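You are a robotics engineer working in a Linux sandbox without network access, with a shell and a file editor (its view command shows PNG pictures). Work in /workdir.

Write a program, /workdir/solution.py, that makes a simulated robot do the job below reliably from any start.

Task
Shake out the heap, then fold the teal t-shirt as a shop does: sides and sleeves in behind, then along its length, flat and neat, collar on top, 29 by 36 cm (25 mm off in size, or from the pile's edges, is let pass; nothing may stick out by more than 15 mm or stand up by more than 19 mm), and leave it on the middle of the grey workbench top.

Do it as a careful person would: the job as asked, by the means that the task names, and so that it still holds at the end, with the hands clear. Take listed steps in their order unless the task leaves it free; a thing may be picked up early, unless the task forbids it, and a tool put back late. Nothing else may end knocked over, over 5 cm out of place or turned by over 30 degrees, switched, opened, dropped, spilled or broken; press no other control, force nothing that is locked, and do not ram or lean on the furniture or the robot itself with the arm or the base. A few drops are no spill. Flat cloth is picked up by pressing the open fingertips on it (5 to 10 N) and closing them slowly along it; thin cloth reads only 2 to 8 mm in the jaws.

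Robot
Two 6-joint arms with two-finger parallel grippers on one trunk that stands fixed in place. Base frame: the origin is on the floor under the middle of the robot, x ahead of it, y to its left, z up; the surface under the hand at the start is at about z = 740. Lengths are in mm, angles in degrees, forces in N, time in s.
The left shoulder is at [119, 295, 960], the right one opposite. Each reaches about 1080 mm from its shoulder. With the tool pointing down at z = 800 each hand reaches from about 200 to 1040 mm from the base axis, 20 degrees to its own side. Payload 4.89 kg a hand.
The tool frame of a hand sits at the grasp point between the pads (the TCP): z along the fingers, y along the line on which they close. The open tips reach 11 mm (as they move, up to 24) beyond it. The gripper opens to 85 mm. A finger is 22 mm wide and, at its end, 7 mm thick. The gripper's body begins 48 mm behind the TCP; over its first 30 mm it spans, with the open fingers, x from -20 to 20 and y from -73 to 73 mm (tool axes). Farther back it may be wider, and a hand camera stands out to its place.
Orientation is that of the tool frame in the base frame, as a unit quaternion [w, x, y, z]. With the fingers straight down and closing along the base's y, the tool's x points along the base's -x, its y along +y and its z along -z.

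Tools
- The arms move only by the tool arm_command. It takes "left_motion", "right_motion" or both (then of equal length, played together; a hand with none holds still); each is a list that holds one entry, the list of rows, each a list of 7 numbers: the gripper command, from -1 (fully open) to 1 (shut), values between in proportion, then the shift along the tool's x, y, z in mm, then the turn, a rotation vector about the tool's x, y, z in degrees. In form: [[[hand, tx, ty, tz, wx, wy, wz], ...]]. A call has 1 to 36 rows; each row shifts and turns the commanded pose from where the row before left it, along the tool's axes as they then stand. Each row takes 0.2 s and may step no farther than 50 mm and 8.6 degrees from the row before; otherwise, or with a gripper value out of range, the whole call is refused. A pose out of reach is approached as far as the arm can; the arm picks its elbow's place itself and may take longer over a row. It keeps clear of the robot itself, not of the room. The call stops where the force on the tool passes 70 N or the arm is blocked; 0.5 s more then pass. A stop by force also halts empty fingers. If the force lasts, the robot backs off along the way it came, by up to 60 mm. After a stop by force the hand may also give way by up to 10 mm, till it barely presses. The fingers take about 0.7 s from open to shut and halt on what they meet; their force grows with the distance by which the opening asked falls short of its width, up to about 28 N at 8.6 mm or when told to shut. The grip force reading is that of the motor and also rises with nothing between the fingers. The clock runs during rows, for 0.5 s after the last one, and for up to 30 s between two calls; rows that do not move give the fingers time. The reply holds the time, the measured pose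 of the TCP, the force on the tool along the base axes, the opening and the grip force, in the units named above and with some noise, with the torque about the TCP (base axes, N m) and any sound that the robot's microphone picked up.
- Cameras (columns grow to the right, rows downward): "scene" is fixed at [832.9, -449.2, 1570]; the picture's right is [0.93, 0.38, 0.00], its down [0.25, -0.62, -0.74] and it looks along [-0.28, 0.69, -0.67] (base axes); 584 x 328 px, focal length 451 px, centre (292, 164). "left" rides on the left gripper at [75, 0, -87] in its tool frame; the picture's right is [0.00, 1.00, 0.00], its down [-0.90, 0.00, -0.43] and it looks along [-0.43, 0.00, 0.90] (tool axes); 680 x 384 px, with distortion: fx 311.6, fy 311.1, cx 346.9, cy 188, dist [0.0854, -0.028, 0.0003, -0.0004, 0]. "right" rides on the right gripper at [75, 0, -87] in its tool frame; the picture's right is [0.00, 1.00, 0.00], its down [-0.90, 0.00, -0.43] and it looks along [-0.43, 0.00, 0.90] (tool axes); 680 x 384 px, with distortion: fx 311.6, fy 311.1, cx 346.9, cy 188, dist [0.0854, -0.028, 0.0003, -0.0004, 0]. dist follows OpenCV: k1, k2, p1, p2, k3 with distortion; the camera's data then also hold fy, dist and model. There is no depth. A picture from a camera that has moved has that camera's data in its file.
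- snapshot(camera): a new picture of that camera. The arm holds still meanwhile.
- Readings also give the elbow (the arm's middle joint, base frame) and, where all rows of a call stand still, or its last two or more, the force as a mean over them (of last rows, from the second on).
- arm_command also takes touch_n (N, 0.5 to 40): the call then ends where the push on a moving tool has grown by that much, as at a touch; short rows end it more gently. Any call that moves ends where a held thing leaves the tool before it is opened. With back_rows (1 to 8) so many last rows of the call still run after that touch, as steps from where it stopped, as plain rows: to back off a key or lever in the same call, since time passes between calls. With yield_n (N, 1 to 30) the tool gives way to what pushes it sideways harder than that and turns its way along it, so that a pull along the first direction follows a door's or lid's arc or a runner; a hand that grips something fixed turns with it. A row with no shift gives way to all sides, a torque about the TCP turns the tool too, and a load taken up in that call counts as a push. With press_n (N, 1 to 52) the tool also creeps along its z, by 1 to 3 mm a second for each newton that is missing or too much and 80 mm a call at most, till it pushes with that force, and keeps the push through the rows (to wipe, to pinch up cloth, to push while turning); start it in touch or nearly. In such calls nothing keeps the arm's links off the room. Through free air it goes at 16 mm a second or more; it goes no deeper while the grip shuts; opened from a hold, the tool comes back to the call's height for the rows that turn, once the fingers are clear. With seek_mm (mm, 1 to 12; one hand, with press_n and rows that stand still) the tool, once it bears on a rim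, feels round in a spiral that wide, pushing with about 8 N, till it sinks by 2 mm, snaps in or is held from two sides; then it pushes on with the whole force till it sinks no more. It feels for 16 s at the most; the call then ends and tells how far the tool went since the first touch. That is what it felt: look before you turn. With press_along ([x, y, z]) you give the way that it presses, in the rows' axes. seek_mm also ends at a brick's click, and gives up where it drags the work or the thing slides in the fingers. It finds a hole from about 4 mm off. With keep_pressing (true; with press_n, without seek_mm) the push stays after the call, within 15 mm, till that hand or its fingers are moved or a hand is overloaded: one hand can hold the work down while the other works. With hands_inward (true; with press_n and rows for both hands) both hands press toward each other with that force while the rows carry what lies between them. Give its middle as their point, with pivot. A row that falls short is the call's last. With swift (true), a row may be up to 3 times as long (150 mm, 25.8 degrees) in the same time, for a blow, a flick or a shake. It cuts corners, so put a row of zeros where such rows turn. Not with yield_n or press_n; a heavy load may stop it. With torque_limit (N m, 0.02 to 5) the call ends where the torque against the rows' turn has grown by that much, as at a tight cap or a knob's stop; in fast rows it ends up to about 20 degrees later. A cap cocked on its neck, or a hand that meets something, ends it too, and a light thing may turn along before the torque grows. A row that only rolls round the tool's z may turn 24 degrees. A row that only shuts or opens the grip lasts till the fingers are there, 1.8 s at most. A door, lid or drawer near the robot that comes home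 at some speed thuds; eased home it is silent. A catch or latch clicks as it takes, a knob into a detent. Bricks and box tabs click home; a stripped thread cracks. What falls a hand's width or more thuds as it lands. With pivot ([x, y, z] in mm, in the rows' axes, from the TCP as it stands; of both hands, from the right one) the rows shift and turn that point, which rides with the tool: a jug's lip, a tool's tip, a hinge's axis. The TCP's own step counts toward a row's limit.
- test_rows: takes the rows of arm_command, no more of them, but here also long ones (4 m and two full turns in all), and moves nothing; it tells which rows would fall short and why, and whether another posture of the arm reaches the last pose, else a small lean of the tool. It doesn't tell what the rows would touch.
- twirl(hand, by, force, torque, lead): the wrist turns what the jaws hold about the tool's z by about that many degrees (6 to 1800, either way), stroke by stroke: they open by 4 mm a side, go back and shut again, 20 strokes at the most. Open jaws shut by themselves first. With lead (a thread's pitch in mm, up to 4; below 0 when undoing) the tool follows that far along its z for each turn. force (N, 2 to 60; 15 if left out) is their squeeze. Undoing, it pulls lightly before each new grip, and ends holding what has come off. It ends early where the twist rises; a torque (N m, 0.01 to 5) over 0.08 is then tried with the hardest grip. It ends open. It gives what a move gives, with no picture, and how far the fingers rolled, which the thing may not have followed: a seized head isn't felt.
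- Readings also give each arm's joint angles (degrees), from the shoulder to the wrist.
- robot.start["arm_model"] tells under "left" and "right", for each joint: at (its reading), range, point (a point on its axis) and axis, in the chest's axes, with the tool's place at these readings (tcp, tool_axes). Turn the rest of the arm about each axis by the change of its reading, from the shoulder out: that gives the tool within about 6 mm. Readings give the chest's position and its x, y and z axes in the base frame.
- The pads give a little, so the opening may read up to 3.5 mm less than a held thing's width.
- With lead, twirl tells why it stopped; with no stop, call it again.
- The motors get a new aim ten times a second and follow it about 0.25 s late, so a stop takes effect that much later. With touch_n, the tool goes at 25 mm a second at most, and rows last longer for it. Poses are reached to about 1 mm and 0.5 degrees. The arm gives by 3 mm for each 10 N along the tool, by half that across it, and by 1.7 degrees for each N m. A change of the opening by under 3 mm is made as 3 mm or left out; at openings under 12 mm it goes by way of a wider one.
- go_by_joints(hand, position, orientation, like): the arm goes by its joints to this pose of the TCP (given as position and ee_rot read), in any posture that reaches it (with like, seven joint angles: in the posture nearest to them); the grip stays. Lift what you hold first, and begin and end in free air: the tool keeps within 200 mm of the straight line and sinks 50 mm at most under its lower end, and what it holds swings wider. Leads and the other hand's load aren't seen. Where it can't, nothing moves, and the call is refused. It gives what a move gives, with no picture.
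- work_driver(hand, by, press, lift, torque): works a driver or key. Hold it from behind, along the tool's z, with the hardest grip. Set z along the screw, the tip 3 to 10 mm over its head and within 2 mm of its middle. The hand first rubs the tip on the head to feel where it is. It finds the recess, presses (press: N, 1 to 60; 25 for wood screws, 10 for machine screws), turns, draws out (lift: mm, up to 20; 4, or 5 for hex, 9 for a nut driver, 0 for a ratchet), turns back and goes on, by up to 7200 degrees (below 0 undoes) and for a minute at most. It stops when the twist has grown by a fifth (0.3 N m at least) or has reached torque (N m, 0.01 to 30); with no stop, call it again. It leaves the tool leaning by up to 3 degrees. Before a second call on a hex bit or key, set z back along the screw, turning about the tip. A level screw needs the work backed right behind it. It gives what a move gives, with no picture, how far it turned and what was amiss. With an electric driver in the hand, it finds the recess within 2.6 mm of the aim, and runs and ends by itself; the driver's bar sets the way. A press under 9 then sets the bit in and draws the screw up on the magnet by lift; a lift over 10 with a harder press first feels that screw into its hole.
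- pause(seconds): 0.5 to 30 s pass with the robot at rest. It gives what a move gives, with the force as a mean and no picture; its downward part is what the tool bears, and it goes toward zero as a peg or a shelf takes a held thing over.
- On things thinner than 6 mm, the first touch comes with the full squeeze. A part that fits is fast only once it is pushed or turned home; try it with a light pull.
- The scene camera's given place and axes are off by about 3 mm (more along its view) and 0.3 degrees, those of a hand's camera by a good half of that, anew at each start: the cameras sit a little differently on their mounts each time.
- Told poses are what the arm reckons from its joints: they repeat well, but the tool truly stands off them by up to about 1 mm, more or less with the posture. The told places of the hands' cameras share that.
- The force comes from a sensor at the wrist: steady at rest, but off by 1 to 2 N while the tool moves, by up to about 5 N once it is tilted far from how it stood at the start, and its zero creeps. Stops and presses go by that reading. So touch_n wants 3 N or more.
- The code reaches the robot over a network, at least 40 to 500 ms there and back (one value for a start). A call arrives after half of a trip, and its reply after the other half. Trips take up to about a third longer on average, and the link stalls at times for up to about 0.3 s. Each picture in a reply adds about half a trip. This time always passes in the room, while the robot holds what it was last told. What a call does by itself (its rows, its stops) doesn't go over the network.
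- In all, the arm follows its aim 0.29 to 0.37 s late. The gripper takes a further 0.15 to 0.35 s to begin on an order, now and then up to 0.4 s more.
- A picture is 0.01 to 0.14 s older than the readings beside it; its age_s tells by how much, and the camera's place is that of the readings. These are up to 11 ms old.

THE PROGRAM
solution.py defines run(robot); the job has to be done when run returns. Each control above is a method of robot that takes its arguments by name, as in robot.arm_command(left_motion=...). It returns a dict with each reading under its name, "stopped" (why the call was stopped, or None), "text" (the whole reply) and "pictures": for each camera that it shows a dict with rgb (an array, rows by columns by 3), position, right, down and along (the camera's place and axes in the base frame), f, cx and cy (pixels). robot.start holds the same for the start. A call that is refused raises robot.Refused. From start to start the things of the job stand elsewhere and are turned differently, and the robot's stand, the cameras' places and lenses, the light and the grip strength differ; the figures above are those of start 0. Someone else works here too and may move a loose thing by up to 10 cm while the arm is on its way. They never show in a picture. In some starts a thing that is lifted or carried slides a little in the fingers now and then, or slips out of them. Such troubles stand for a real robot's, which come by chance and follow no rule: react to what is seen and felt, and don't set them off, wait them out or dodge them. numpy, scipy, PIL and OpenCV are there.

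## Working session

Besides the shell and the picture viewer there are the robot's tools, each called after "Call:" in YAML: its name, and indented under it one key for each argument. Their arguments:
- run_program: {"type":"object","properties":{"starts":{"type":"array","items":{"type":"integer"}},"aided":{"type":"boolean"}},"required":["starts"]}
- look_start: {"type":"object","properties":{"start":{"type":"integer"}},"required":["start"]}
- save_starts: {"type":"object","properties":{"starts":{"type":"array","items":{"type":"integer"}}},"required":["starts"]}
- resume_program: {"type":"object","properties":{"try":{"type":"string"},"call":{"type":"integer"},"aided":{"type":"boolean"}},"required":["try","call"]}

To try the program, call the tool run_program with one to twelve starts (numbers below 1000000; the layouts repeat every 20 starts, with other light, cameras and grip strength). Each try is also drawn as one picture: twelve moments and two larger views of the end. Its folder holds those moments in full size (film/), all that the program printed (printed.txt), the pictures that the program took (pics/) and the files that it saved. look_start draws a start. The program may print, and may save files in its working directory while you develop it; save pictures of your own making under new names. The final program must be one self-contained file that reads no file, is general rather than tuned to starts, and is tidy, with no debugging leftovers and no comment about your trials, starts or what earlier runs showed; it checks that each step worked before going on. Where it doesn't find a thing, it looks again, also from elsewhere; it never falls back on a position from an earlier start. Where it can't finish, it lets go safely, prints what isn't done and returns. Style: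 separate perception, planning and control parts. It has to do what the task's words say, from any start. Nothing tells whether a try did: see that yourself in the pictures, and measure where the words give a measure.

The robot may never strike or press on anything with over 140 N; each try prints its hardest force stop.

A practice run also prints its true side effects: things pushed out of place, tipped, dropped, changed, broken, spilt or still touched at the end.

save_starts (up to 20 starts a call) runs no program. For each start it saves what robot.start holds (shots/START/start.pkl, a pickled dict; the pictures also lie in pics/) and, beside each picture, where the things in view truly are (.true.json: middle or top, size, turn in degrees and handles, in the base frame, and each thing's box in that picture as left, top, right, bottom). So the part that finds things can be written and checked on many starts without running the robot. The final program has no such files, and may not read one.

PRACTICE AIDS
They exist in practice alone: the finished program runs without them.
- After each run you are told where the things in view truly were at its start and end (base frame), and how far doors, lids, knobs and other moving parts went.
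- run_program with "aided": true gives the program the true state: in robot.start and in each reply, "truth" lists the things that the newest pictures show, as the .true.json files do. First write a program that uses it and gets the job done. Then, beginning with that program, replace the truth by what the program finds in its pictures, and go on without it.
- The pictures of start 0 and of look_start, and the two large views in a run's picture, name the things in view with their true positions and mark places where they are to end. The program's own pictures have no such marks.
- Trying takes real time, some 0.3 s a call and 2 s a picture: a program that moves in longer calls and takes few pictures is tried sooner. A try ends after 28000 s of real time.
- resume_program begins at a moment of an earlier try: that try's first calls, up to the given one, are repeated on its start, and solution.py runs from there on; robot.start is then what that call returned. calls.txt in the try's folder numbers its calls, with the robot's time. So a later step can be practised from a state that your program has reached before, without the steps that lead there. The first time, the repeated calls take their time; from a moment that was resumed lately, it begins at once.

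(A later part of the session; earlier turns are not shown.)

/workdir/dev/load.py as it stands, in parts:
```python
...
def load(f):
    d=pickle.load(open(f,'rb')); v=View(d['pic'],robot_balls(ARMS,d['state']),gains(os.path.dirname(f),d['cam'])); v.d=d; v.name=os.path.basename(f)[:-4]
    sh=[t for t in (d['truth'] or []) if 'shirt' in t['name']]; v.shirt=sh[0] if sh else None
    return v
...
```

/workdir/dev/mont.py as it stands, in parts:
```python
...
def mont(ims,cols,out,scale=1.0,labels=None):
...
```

View /tmp/a.png

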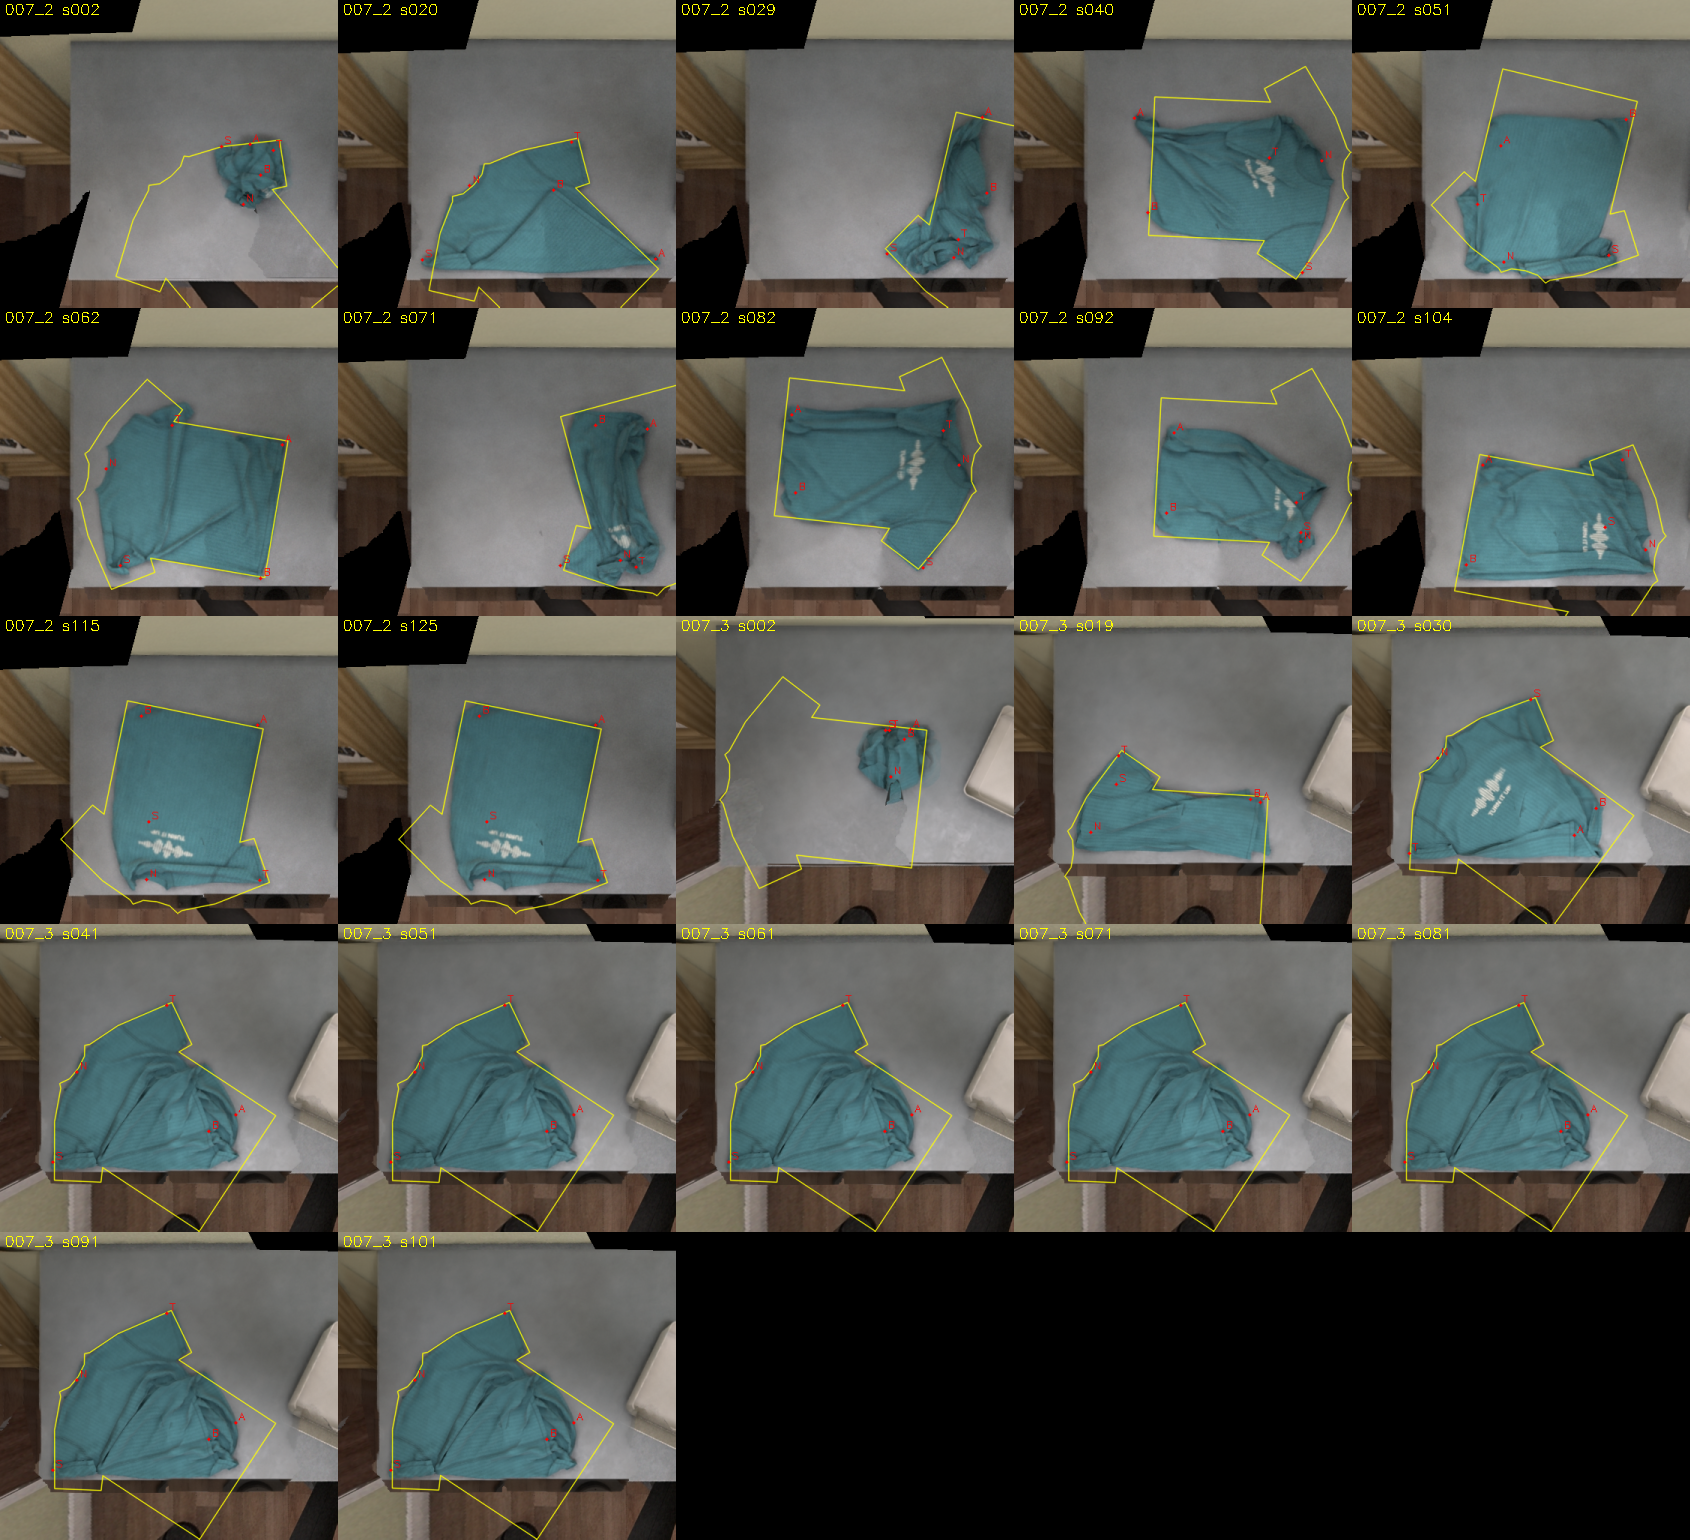

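```bash
cd /workdir/dev; python fitshow.py /tmp/a.png 5 0.75 '007_start4:*' '007_start5:*' >/dev/null 2>&1; for k in 4 5; do echo == $k; grep -hE "^(ROUND|HOLD|TIPS|SLIP|taut|hang|LOOK)" ../runs/007_start$k/log.txt | cut -c1-200; done; grep -v snap ../runs/007_start3/log.txt | sed -n '/^ROUND 3/,/^ROUND 4/p' | cut -c1-420;  grep -v snap ../runs/007_start5/log.txt | tail -22 | cut -c1-260
```

```text
== 4
ROUND 0
hang length 633.2400042486329 z 1004.5599957513671
taut 659.8
LOOK share 0.50 score 432 rival 362 angle 229 print 0 hem 0.3/0.9 side 0.4/0.3 cuff 0.0/0.0 shoulder 0.1/0.0 neck 0.0/0.0
ROUND 1
TIPS
taut 556.5
LOOK share 0.95 score 1341 rival 911 angle 270 print 4662 hem 1.0/0.9 side 1.0/0.9 cuff 0.0/0.0 shoulder 0.2/0.6 neck 0.7/0.9
ROUND 2
HOLD False False [145. 612.] [145.  17.] face up True over 46 17 498
taut 639.5
LOOK share 0.85 score 1024 rival 817 angle 269 print 0 hem 0.0/0.9 side 0.0/0.9 cuff 0.0/1.0 shoulder 0.0/1.0 neck 0.8/1.0
ROUND 3
HOLD False True [145. 600.] [145.  16.] face up False over 58 16 498
taut 641.1
LOOK share 0.91 score 957 rival 587 angle 269 print 800 hem 0.0/0.3 side 0.0/0.9 cuff 0.0/1.0 shoulder 0.3/0.7 neck 0.8/0.7
ROUND 4
HOLD False False [145. 612.] [208.   9.] face up True over 69 10 508
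taut 641.8000000000001
LOOK share 0.99 score 1301 rival 556 angle 281 print 0 hem 0.9/1.0 side 0.4/1.0 cuff 0.0/0.9 shoulder 0.2/1.0 neck 0.8/1.0
ROUND 5
HOLD False True [145. 614.] [145.  10.] face up False over 44 10 498
taut 648.2
LOOK share 0.90 score 1166 rival 751 angle 273 print 925 hem 0.4/1.0 side 0.0/1.0 cuff 0.0/1.0 shoulder 0.3/1.0 neck 0.9/1.0
ROUND 6
HOLD False True [145. 605.] [145.  16.] face up True over 53 16 498
taut 631.8
LOOK share 0.90 score 1169 rival 726 angle 270 print 0 hem 0.7/0.6 side 0.0/1.0 cuff 0.0/1.0 shoulder 0.3/1.0 neck 0.8/0.9
ROUND 7
HOLD False False [145. 609.] [209.   6.] face up False over 72 7 507
taut 644.1
LOOK share 0.97 score 1202 rival 587 angle 277 print 1850 hem 0.9/1.0 side 0.2/1.0 cuff 0.0/1.0 shoulder 0.1/1.0 neck 0.7/0.5
ROUND 8
HOLD False True [145. 612.] [145.  10.] face up True over 46 10 498
taut 642.9
LOOK share 0.90 score 1100 rival 667 angle 273 print 0 hem 0.1/0.0 side 0.0/1.0 cuff 0.0/1.0 shoulder 0.2/1.0 neck 1.0/0.5
== 5
ROUND 0
hang length 711.8481269382232 z 926.8518730617768
taut 650.8000000000001
LOOK share 0.74 score 1099 rival 817 angle 184 print 0 hem 1.0/1.0 side 1.0/1.0 cuff 0.1/0.5 shoulder 0.0/0.0 neck 0.0/0.0
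ROUND 1
HOLD False False [295. 426.] [217.  23.] face up False over 186 107 649
taut 476.3
LOOK share 0.92 score 1063 rival 276 angle 261 print 0 hem 1.0/1.0 side 1.0/1.0 cuff 0.0/0.4 shoulder 0.0/0.0 neck 0.0/0.0
ROUND 2
HOLD False False [-258.  462.] [-197.   31.] face up False over 168 91 609
SLIPPED ['right']
ROUND 3
TIPS
pinch scheme 0 {'left': [936.0, 384.0, 762.0, -0.0, 0.0, 151.0], 'right': [461.0, 184.0, 762.0, 0.0, 0.0, 62.0]}
  #44 [1614 +3] t=106.2 (+3.1, 9 rows) {'swift': True} L [927, 389, 843] F[-0.2, -0.4, 0.1] w45.1 g0 R [460, 187, 832] F[0.4, 0.1, -0.1] w45.1 g0  left hand out of reach, approached as far as the arm can: row 7 (row 7: the arm would meet the other arm; short by 15.0 mm and 1.0 degrees)
  #45 [1615 +1] t=107.3 (+1.1, 2 rows) {'press_n': 7} L [927, 390, 836] F[0.0, 0.4, -0.5] w45.1 g0 R [460, 187, 826] F[0.2, 0.1, 0.0] w45.1 g0 
  #46 [1617 +2] t=108.4 (+1.1, 2 rows) {'press_n': 7} L [927, 390, 829] F[0.3, -0.2, -0.3] w45.1 g0 R [460, 187, 819] F[0.2, 0.1, 0.2] w45.1 g0 
  #47 [1619 +2] t=109.5 (+1.1, 2 rows) {'press_n': 7} L [927, 390, 824] F[-0.1, 0.1, -0.4] w45.1 g0 R [460, 187, 813] F[0.1, 0.5, 0.1] w45.1 g0 
  #48 [1625 +6] t=112.0 (+2.5, 6 rows) {'press_n': 7} L [927, 389, 809] F[0.0, 0.1, -0.1] w0.0 g29 R [460, 187, 800] F[0.2, 0.3, 0.2] w0.0 g29 
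SLIPPED ['left', 'right']
  #49 [1631 +6] t=115.3 (+3.3, 8 rows)  L [927, 389, 894] F[0.1, 0.5, -0.3] w85.2 g0 R [460, 186, 868] F[0.0, 0.3, -0.3] w84.8 g0  right hand out of reach, approached as far as the arm can: row 7 (row 7: the arm would meet the other arm; short by 17.0 mm and 0.0 degrees)
  #50 [1635 +4] t=117.8 (+2.5, 7 rows) {'swift': True} L [607, 601, 1286] F[1.2, 1.9, -0.9] w85.2 g0 R [608, 191, 1285] F[-0.5, -0.1, 1.2] w84.8 g0 
LOOK share 0.81 score 861 rival 534 angle 57 print 0 hem 0.0/0.0 side 0.0/0.4 cuff 0.0/0.9 shoulder 0.9/1.0 neck 0.5/0.8
ROUND 4
  #23 [ 851 +14] t=46.8 (+3.2, 9 rows) {'swift': True} L [821, 498, 767] F[-0.1, 0.0, 0.3] w45.1 g0 R [414, 539, 769] F[0.7, -1.1, 4.6] w45.1 g0 
  #24 [ 873 +22] t=48.0 (+1.2, 2 rows) {'press_n': 7} L [821, 499, 764] F[-1.7, -0.6, 6.3] w45.6 g1 R [414, 539, 769] F[1.0, -1.6, 4.9] w45.1 g1 
  #25 [ 921 +48] t=50.1 (+2.1, 6 rows) {'press_n': 7} L [822, 499, 767] F[-0.4, -0.7, 2.6] w7.7 g1 R [414, 541, 771] F[2.0, 0.8, 3.0] w4.8 g22 stopped in row 3 (right hand): the held thing left the tool; the commanded pose is now the measured one
  #26 [ 987 +65] t=52.8 (+2.7, 9 rows) {'swift': True} L [399, 389, 1446] F[-0.8, -1.3, -0.3] w2.4 g11 R [403, 30, 1447] F[1.3, 0.9, -0.7] w4.3 g31 
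  #27 [1048 +62] t=56.3 (+3.5, 16 rows) {'touch_n': 4.5} L [400, 451, 1447] F[-0.7, -4.1, -0.4] w2.9 g11 R [404, -30, 1448] F[1.3, 4.4, -0.8] w4.3 g32 stopped in row 15 (left hand): the force on the tool changed by as much as was asked; the commanded pose now 
taut 476.3
  #28 [1167 +118] t=61.3 (+5.0, 20 rows) {'swift': True} L [992, 479, 777] F[-0.8, -3.4, 0.1] w2.9 g10 R [988, 1, 776] F[1.4, 3.9, 0.9] w4.3 g32 
  #29 [1230 +63] t=66.5 (+5.2, 8 rows)  L [992, 479, 908] F[-0.6, -0.6, -0.3] w84.7 g0 R [990, -1, 906] F[2.0, 1.4, -0.2] w85.2 g0 
  #30 [1234 +4] t=68.8 (+2.3, 7 rows) {'swift': True} L [599, 447, 1284] F[-1.3, -1.2, 0.7] w84.7 g0 R [601, 43, 1286] F[1.9, 0.0, 1.1] w85.2 g0 
LOOK share 0.92 score 1063 rival 276 angle 261 print 0 hem 1.0/1.0 side 1.0/1.0 cuff 0.0/0.4 shoulder 0.0/0.0 neck 0.0/0.0
ROUND 2
HOLD False False [-258.  462.] [-197.   31.] face up False over 168 91 609
pinch scheme 1 {'right': [978.0, -2.0, 764.0, 39.0, -7.0, 170.0], 'left': [996.0, 428.0, 763.0, 8.0, 6.0, 38.0]}
  #34 [1250 +13] t=72.2 (+3.4, 10 rows) {'swift': True} L [995, 428, 768] F[-0.8, -0.6, 0.9] w44.9 g0 R [978, -4, 768] F[1.9, 0.9, 1.5] w45.1 g0 
  #35 [1269 +18] t=73.3 (+1.1, 2 rows) {'press_n': 7} L [995, 428, 766] F[-1.6, -0.8, 4.6] w45.1 g0 R [981, -4, 765] F[0.4, -0.1, 5.2] w45.6 g1 
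  #36 [1421 +152] t=80.5 (+7.2, 8 rows) {'press_n': 7} L [996, 428, 768] F[0.3, -2.2, 6.1] w3.1 g32 R [985, -4, 767] F[0.2, 1.4, 9.0] w7.9 g8 
  #37 [1486 +65] t=83.2 (+2.7, 9 rows) {'swift': True} L [400, 392, 1404] F[-0.7, -0.8, -0.5] w3.1 g32 R [404, 12, 1406] F[0.9, 0.2, -1.0] w6.7 g4 
  #38 [1555 +70] t=87.0 (+3.8, 16 rows) {'touch_n': 4.5} L [400, 472, 1405] F[-0.5, -0.1, -0.8] w3.1 g32 R [404, -69, 1408] F[1.4, 0.5, 0.5] w0.0 g20 stopped in row 16 (right hand): the held thing left the tool; the commanded pose is now the measured one
SLIPPED ['right']
  #39 [1605 +50] t=89.1 (+2.1, 7 rows) {'swift': True} L [532, 472, 791] F[-0.8, 0.0, 0.1] w3.1 g32 
  #40 [1668 +63] t=92.8 (+3.7, 8 rows)  L [532, 472, 920] F[-0.1, 0.0, -0.3] w85.2 g0 R [404, -68, 1538] F[1.2, 0.5, -0.2] w85.2 g0 
  #41 [1680 +12] t=96.1 (+3.3, 8 rows) {'swift': True} L [603, 451, 1285] F[-1.3, -1.0, 0.4] w85.2 g0 R [600, 41, 1286] F[1.3, 0.3, 0.1] w85.2 g0 
```

View /tmp/a.png

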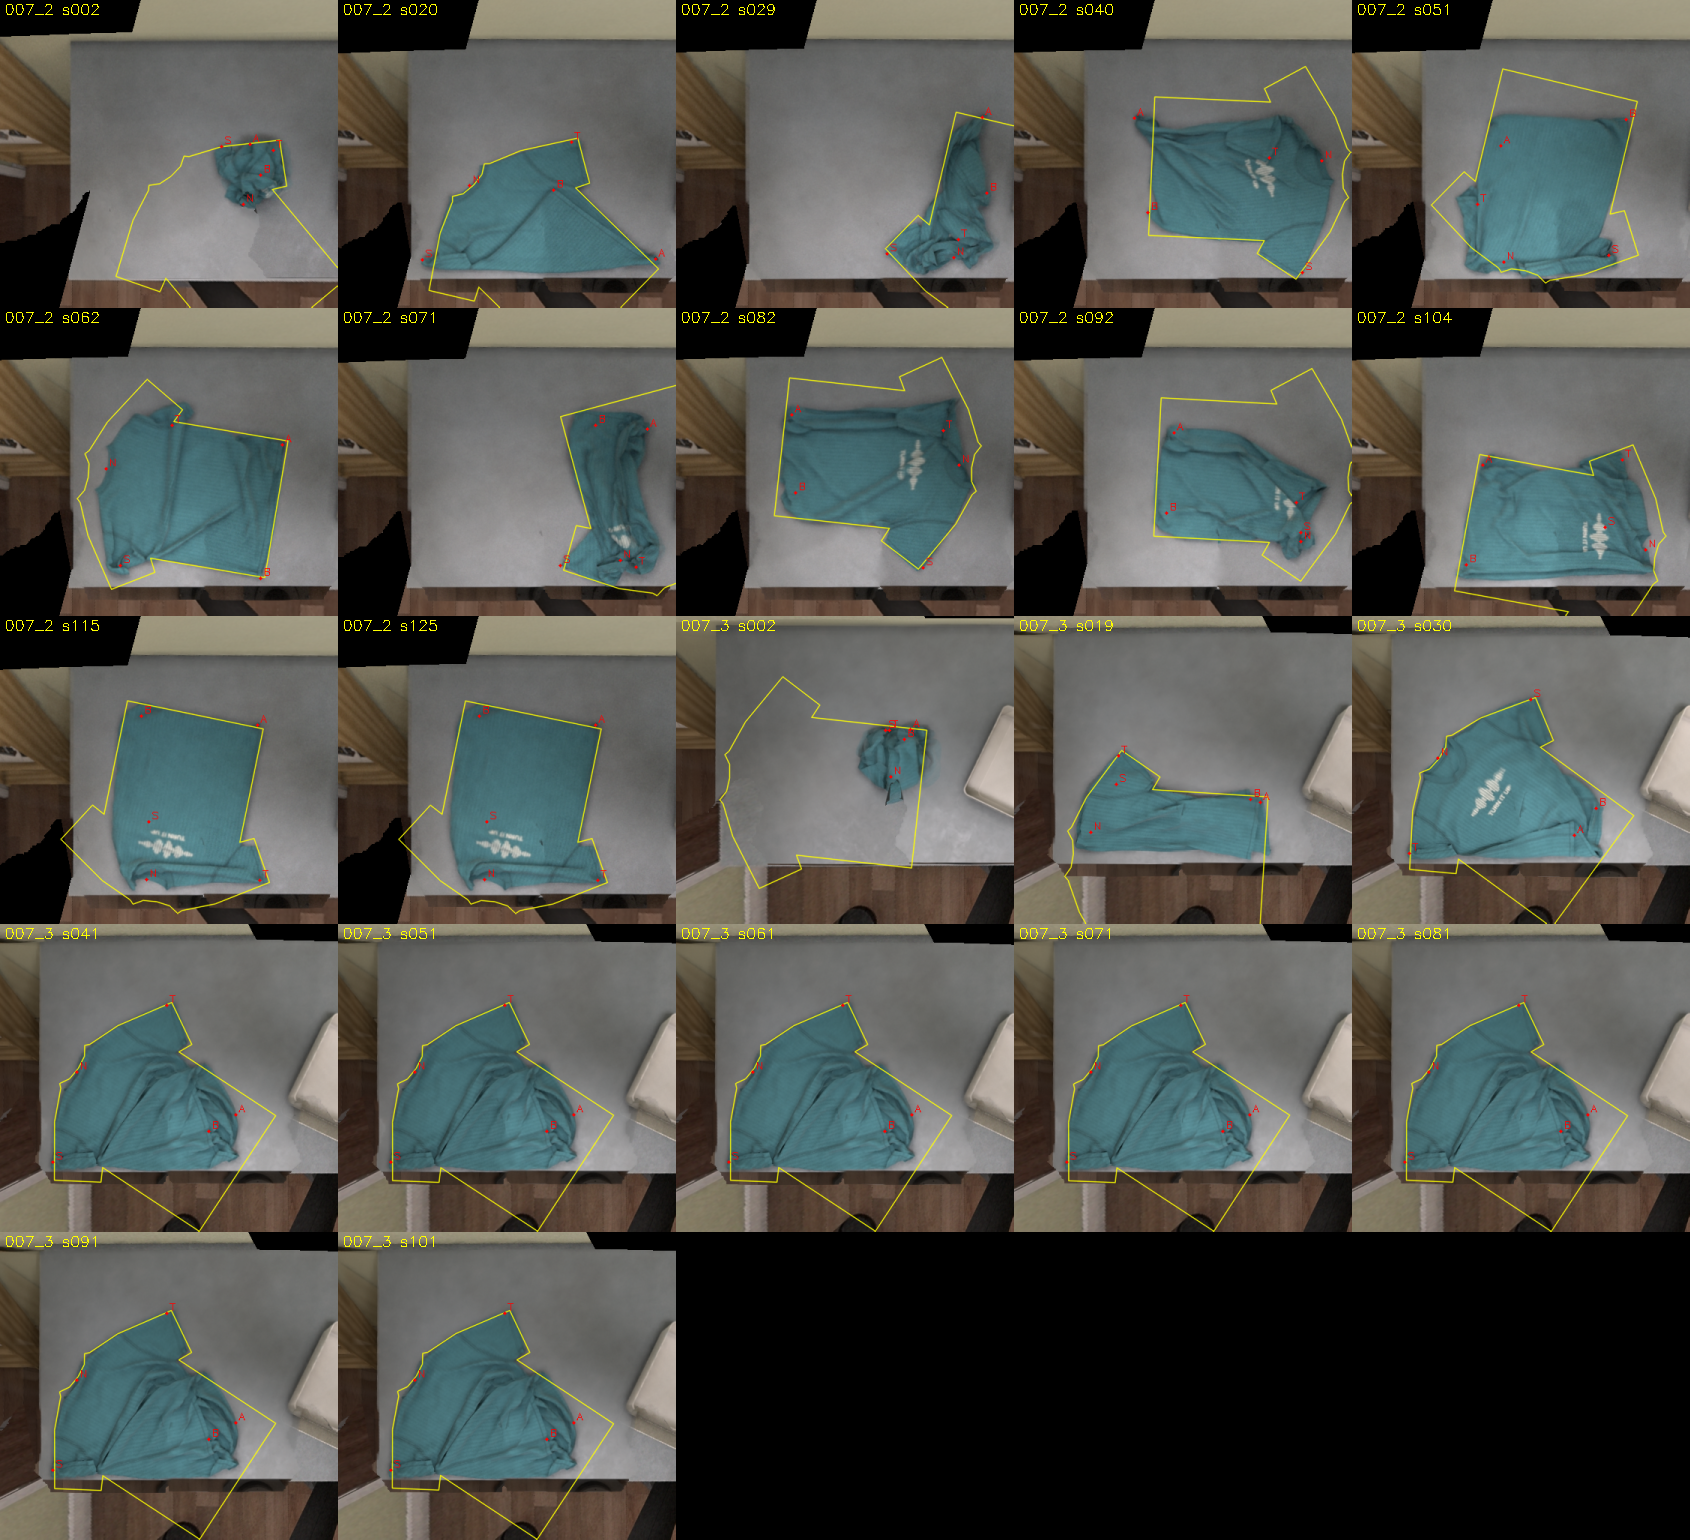

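```bash
cd /workdir/dev; python fitshow.py /tmp/b.png 5 0.8 '007_start4:*' '007_start5:0,3,4' 2>&1 | tail -3 | cut -c1-200; grep -hE "press_n" ../runs/007_start*/log.txt | grep -E "(6|8) rows" | sed -E 's/F\[[^]]*\] //g; s/\{[^}]*\}//' | cut -c1-170
```

```text
007_5 s002 area 0.11 score 301 angle 40 rival [(266, 98)] print 0 hem 0.0/0.0 side 0.0/0.0 cuff 0.0/0.9 shoulder 0.0/0.7 neck 0.0/0.0 t 0.1
007_5 s020 area 0.68 score 1093 angle 184 rival [(774, 274)] print 0 hem 1.0/1.0 side 1.0/1.0 cuff 0.1/0.5 shoulder 0.0/0.0 neck 0.0/0.0 t 0.1
007_5 s031 area 0.84 score 1060 angle 260 rival [(201, 79)] print 0 hem 0.0/0.0 side 0.8/0.8 cuff 0.0/0.1 shoulder 0.5/0.9 neck 0.5/0.9 t 0.1
  #7 [ 246 +192] t=16.2 (+7.4, 8 rows)  L [518, 360, 768] w6.1 g15 
  #14 [ 671 +93] t=33.8 (+3.9, 6 rows)  R [572, 215, 769] w8.0 g20 
  #25 [1242 +153] t=68.0 (+7.3, 8 rows)  L [614, 523, 767] w3.1 g6 R [361, 112, 764] w6.3 g22 
  #36 [1672 +86] t=100.3 (+7.0, 6 rows)  L [699, 737, 766] w3.1 g7 R [661, 162, 767] w4.0 g28 
  #48 [2049 +100] t=135.2 (+7.5, 8 rows)  L [516, 733, 766] w5.2 g5 R [592, 147, 766] w4.4 g9 
  #59 [2379 +102] t=166.4 (+7.1, 6 rows)  L [458, 718, 766] w4.4 g6 R [346, 272, 767] w3.6 g9 
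  #68 [2561 +85] t=190.9 (+7.3, 8 rows)  L [771, 118, 768] w4.0 g28 R [554, 124, 769] w6.3 g9 
  #7 [ 126 +86] t=11.4 (+3.7, 6 rows)  L [535, 175, 769] w5.6 g26 
  #13 [ 488 +81] t=26.7 (+3.5, 8 rows)  R [468, 238, 767] w4.4 g43 
  #24 [1026 +147] t=55.1 (+6.8, 6 rows)  L [797, 246, 767] w5.2 g6 R [360, 130, 767] w4.8 g43 
  #35 [1486 +148] t=84.2 (+7.2, 8 rows)  L [537, 631, 770] w2.4 g17 R [331, 235, 766] w4.8 g6 
  #46 [1882 +151] t=114.2 (+6.7, 6 rows)  L [371, 279, 767] w4.4 g12 R [939, 85, 768] w6.4 g12 
  #57 [2323 +141] t=146.0 (+7.8, 8 rows)  L [809, 254, 767] w2.8 g42 R [345, 141, 766] w3.6 g43 
  #68 [2542 +33] t=173.1 (+3.5, 6 rows)  L [942, 620, 767] w5.6 g27 R [778, 66, 766] w3.2 g43 
  #79 [2745 +61] t=203.6 (+7.2, 8 rows)  L [462, 646, 767] w3.6 g42 R [530, 72, 766] w5.6 g5 
  #90 [2985 +33] t=230.4 (+3.7, 6 rows)  L [467, 667, 767] w2.4 g35 R [545, 78, 766] w3.2 g42 
  #101 [3195 +32] t=255.6 (+3.5, 8 rows)  L [418, 657, 767] w3.6 g43 R [525, 59, 766] w3.2 g43 
  #7 [ 127 +78] t=12.7 (+3.7, 8 rows)  L [707, 212, 770] w4.8 g35 
  #14 [ 543 +98] t=29.7 (+4.1, 6 rows)  R [415, 77, 767] w6.1 g28 
  #25 [1040 +153] t=60.7 (+7.3, 8 rows)  L [689, 371, 767] w5.1 g5 R [362, -92, 764] w6.5 g14 
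  #34 [1392 +162] t=82.6 (+6.9, 6 rows)  L [823, -56, 764] w6.1 g14 R [409, -84, 768] w7.5 g21 
  #45 [1879 +145] t=112.1 (+7.3, 8 rows)  L [812, 36, 769] w4.1 g5 R [336, 6, 766] w3.7 g34 
  #56 [2188 +66] t=140.4 (+4.3, 6 rows)  L [355, 97, 768] w5.4 g25 R [810, 56, 766] w2.4 g35 
  #67 [2493 +67] t=171.0 (+7.2, 8 rows)  L [846, 493, 768] w7.1 g7 R [767, 24, 766] w4.4 g10 
  #76 [2679 +74] t=195.2 (+6.9, 6 rows)  L [831, -60, 769] w6.1 g18 R [382, -84, 772] w6.5 g17 
  #87 [2914 +73] t=225.7 (+7.4, 8 rows)  L [570, 564, 767] w7.1 g4 R [555, 25, 766] w3.7 g12 
  #97 [3126 +129] t=247.4 (+7.6, 6 rows)  L [507, 446, 767] w3.7 g34 R [448, -22, 768] w5.1 g35 
  #109 [3358 +28] t=277.4 (+3.7, 8 rows)  L [360, -27, 767] w4.4 g35 R [721, 72, 765] w3.7 g34 
  #122 [3517 +3] t=305.7 (+2.7, 6 rows)  L [837, 496, 876] w0.0 g28 R [395, 472, 857] w0.0 g28 
  #7 [ 197 +147] t=15.2 (+6.7, 6 rows)  L [633, 229, 766] w5.2 g5 
  #13 [ 502 +94] t=30.2 (+4.1, 8 rows)  R [543, 202, 769] w4.3 g36 
  #24 [ 919 +77] t=57.5 (+3.7, 6 rows)  L [750, 583, 766] w3.6 g36 R [456, 118, 767] w4.3 g36 
  #35 [1296 +59] t=84.8 (+4.1, 8 rows)  L [929, 346, 766] w3.6 g36 R [445, 140, 767] w4.0 g36 
  #48 [1625 +6] t=112.0 (+2.5, 6 rows)  L [927, 389, 809] w0.0 g29 R [460, 187, 800] w0.0 g29 
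  #58 [1653 +6] t=127.5 (+2.8, 8 rows)  L [930, 389, 810] w0.0 g29 R [460, 184, 800] w0.0 g29 
  #68 [1679 +3] t=143.2 (+2.6, 6 rows)  L [933, 386, 807] w0.0 g28 R [462, 183, 801] w0.0 g29 
  #78 [1703 +5] t=159.0 (+2.5, 8 rows)  L [931, 387, 803] w0.0 g26 R [461, 185, 800] w0.0 g29 
  #88 [1730 +6] t=173.1 (+2.5, 6 rows)  L [928, 388, 810] w0.0 g22 R [461, 186, 799] w0.0 g25 
  #98 [1757 +4] t=188.9 (+2.5, 8 rows)  L [933, 389, 809] w0.0 g29 R [459, 182, 802] w0.0 g29 
  #6 [ 117 +93] t=12.2 (+4.3, 8 rows)  L [722, 359, 770] w5.2 g44 
  #13 [ 599 +111] t=32.1 (+4.6, 6 rows)  R [633, 184, 768] w5.9 g32 
  #24 [1202 +177] t=66.5 (+7.4, 8 rows)  L [788, 513, 766] w3.0 g29 R [496, 112, 766] w6.3 g20 
  #35 [1622 +76] t=97.5 (+4.9, 6 rows)  L [557, 738, 766] w3.3 g41 R [565, 144, 767] w3.3 g43 
  #46 [1997 +118] t=131.9 (+7.4, 8 rows)  L [703, 686, 766] w4.4 g4 R [697, 104, 767] w3.3 g44 
  #57 [2282 +62] t=160.8 (+4.3, 6 rows)  L [629, 687, 766] w3.0 g44 R [687, 87, 766] w3.3 g39 
  #68 [2541 +74] t=195.2 (+7.5, 8 rows)  L [583, 658, 766] w4.8 g10 R [694, 64, 766] w4.8 g5 
  #79 [2727 +38] t=224.4 (+4.6, 6 rows)  L [668, 682, 766] w3.3 g44 R [698, 93, 767] w3.3 g44 
  #90 [2926 +61] t=257.0 (+7.5, 8 rows)  L [623, 687, 766] w3.7 g16 R [687, 85, 766] w4.1 g14 
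  #101 [3178 +79] t=289.2 (+7.0, 6 rows)  L [601, 664, 767] w3.7 g44 R [679, 67, 767] w4.4 g6 
  #7 [ 139 +98] t=11.5 (+4.0, 6 rows)  L [807, 216, 769] w5.5 g23 
  #14 [ 508 +88] t=27.4 (+4.0, 8 rows)  R [589, 9, 768] w6.0 g20 
  #25 [ 921 +48] t=50.1 (+2.1, 6 rows)  L [822, 499, 767] w7.7 g1 R [414, 541, 771] w4.8 g22 stopped in row 3 (right hand): the held thing left the tool; the commanded po
  #36 [1421 +152] t=80.5 (+7.2, 8 rows)  L [996, 428, 768] w3.1 g32 R [985, -4, 767] w7.9 g8 
```

View /tmp/b.png

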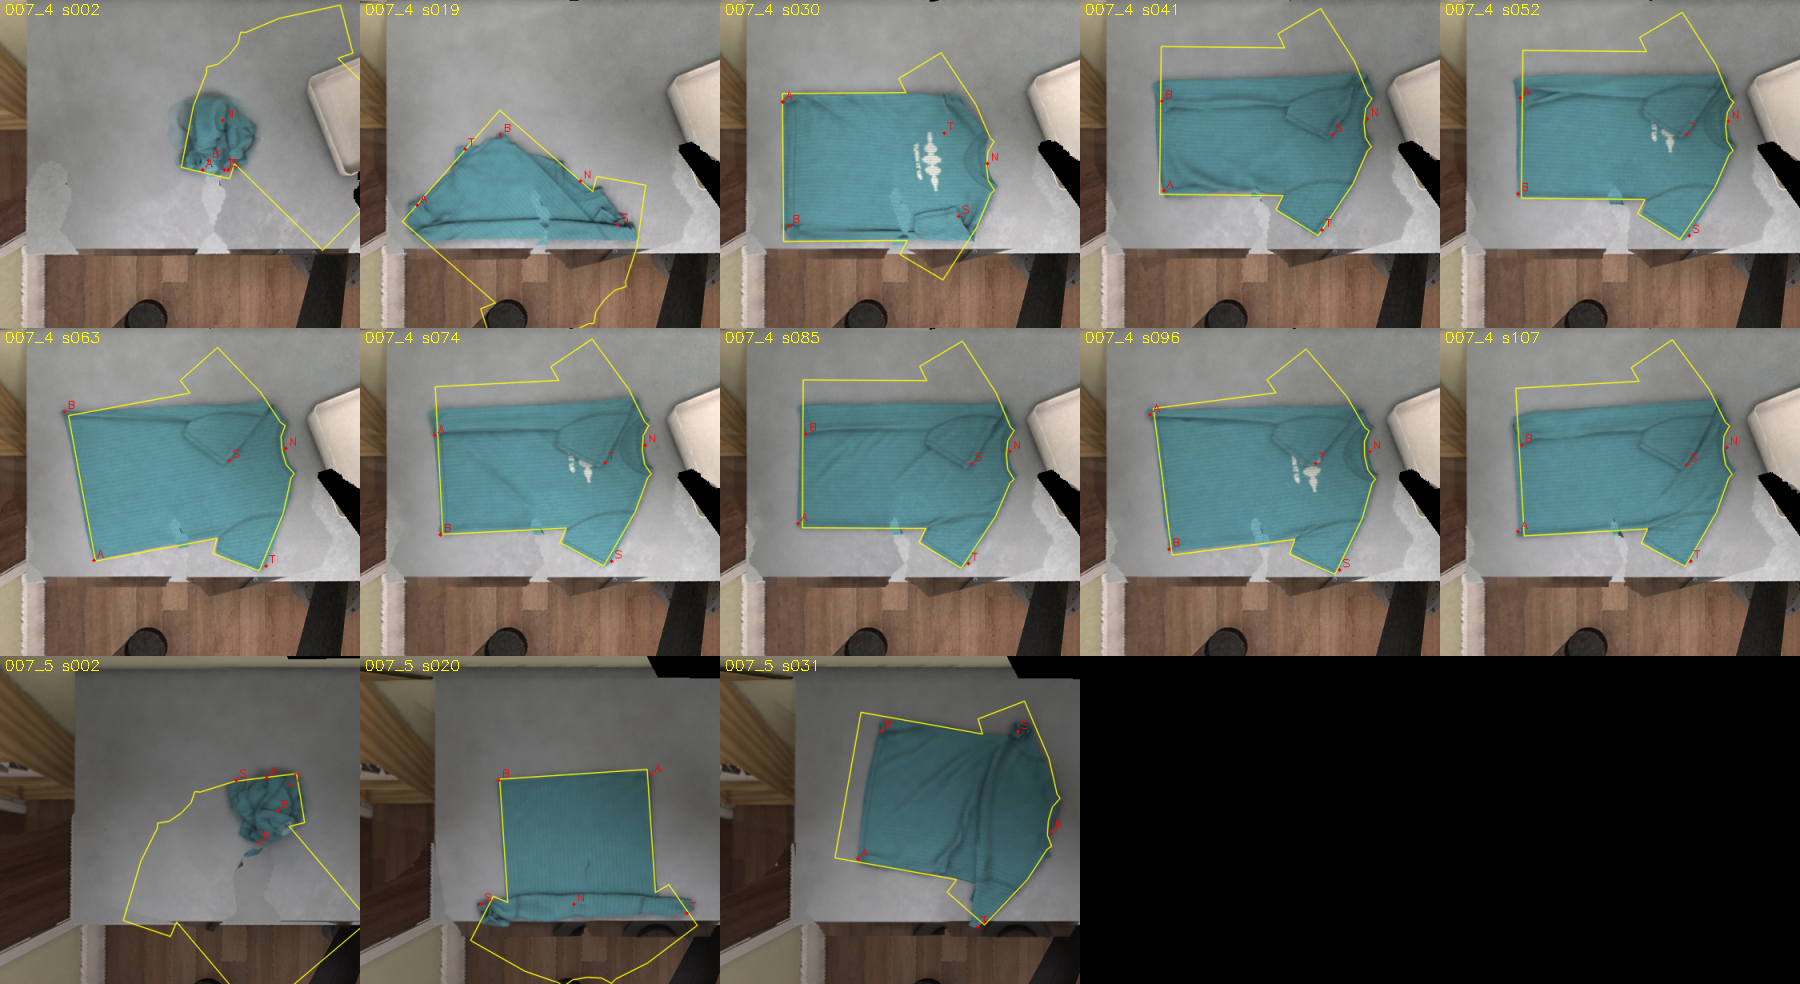

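```bash
cd /workdir/dev; python - <<'E'
from load import *
r='/workdir/runs/007_start0/'
names=['s054_left','s055_right','s063_left','s064_right','s070_scene','s074_scene','s076_scene','s081_scene','s079_left','s080_right']
ims=[]
for n in names:
    d=pickle.load(open(r+n+'.pkl','rb')); im=np.ascontiguousarray(d['pic']['rgb'][...,::-1])
    if 'scene' in n: im=im[70:328,130:588]
    im=cv2.resize(im,(850,480),interpolation=cv2.INTER_CUBIC); im=np.clip(255*(im/255.)**0.8,0,255).astype(np.uint8); ims.append(im)
mont(ims,2,'/tmp/a.png',1,names)
print(d['truth'])
E
cat ../runs/007_start0/calls.txt | sed -n '50,60p'; ls ../runs/007_start0 ../runs/007_start0/film
```

```text
[{'name': 'middle of the grey workbench top', 'top': [605.0, 260.0, 740.0], 'size': [700.0, 700.0], 'yaw': -90.0}, {'name': 'teal t-shirt', 'centre': [667.0, 264.0, 754.0], 'corners': [[798.0, 108.0, 752.0], [802.0, 420.0, 780.0], [549.0, 411.0, 744.0], [510.0, 122.0, 758.0]], 'top_z': 797.0, 'own_corners': [[609.0, 400.0, 753.0], [748.0, 384.0, 749.0], [748.0, 295.0, 749.0], [545.0, 293.0, 752.0]], 'lies_open': 0.26, 'neck': [681.0, 384.0, 770.0]}]
50 141.1 s arm_command
51 146.3 s arm_command
52 150.3 s arm_command
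53 153.1 s arm_command
54 153.4 s snapshot
55 153.9 s snapshot
56 154.4 s snapshot
57 157.9 s arm_command
58 159.3 s arm_command
59 166.4 s arm_command
60 170.1 s arm_command
../runs/007_start0:
bench.pkl
calls.txt
film
film.png
log.txt
pics
printed.txt
s002_left.pkl
s003_right.pkl
s004_scene.pkl
s009_right.pkl
s011_right.pkl
s020_left.pkl
s021_right.pkl
s022_scene.pkl
s031_left.pkl
s032_right.pkl
s033_scene.pkl
s043_left.pkl
s044_right.pkl
s045_scene.pkl
s054_left.pkl
s055_right.pkl
s056_scene.pkl
s063_left.pkl
s064_right.pkl
s065_scene.pkl
s070_scene.pkl
s071_left.pkl
s072_right.pkl
s074_scene.pkl
s076_scene.pkl
s079_left.pkl
s080_right.pkl
s081_scene.pkl
solution.py

../runs/007_start0/film:
00_0s.png
01_22s.png
02_41s.png
03_56s.png
04_75s.png
05_89s.png
06_108s.png
07_124s.png
08_154s.png
09_178s.png
10_198s.png
11_208s.png
```

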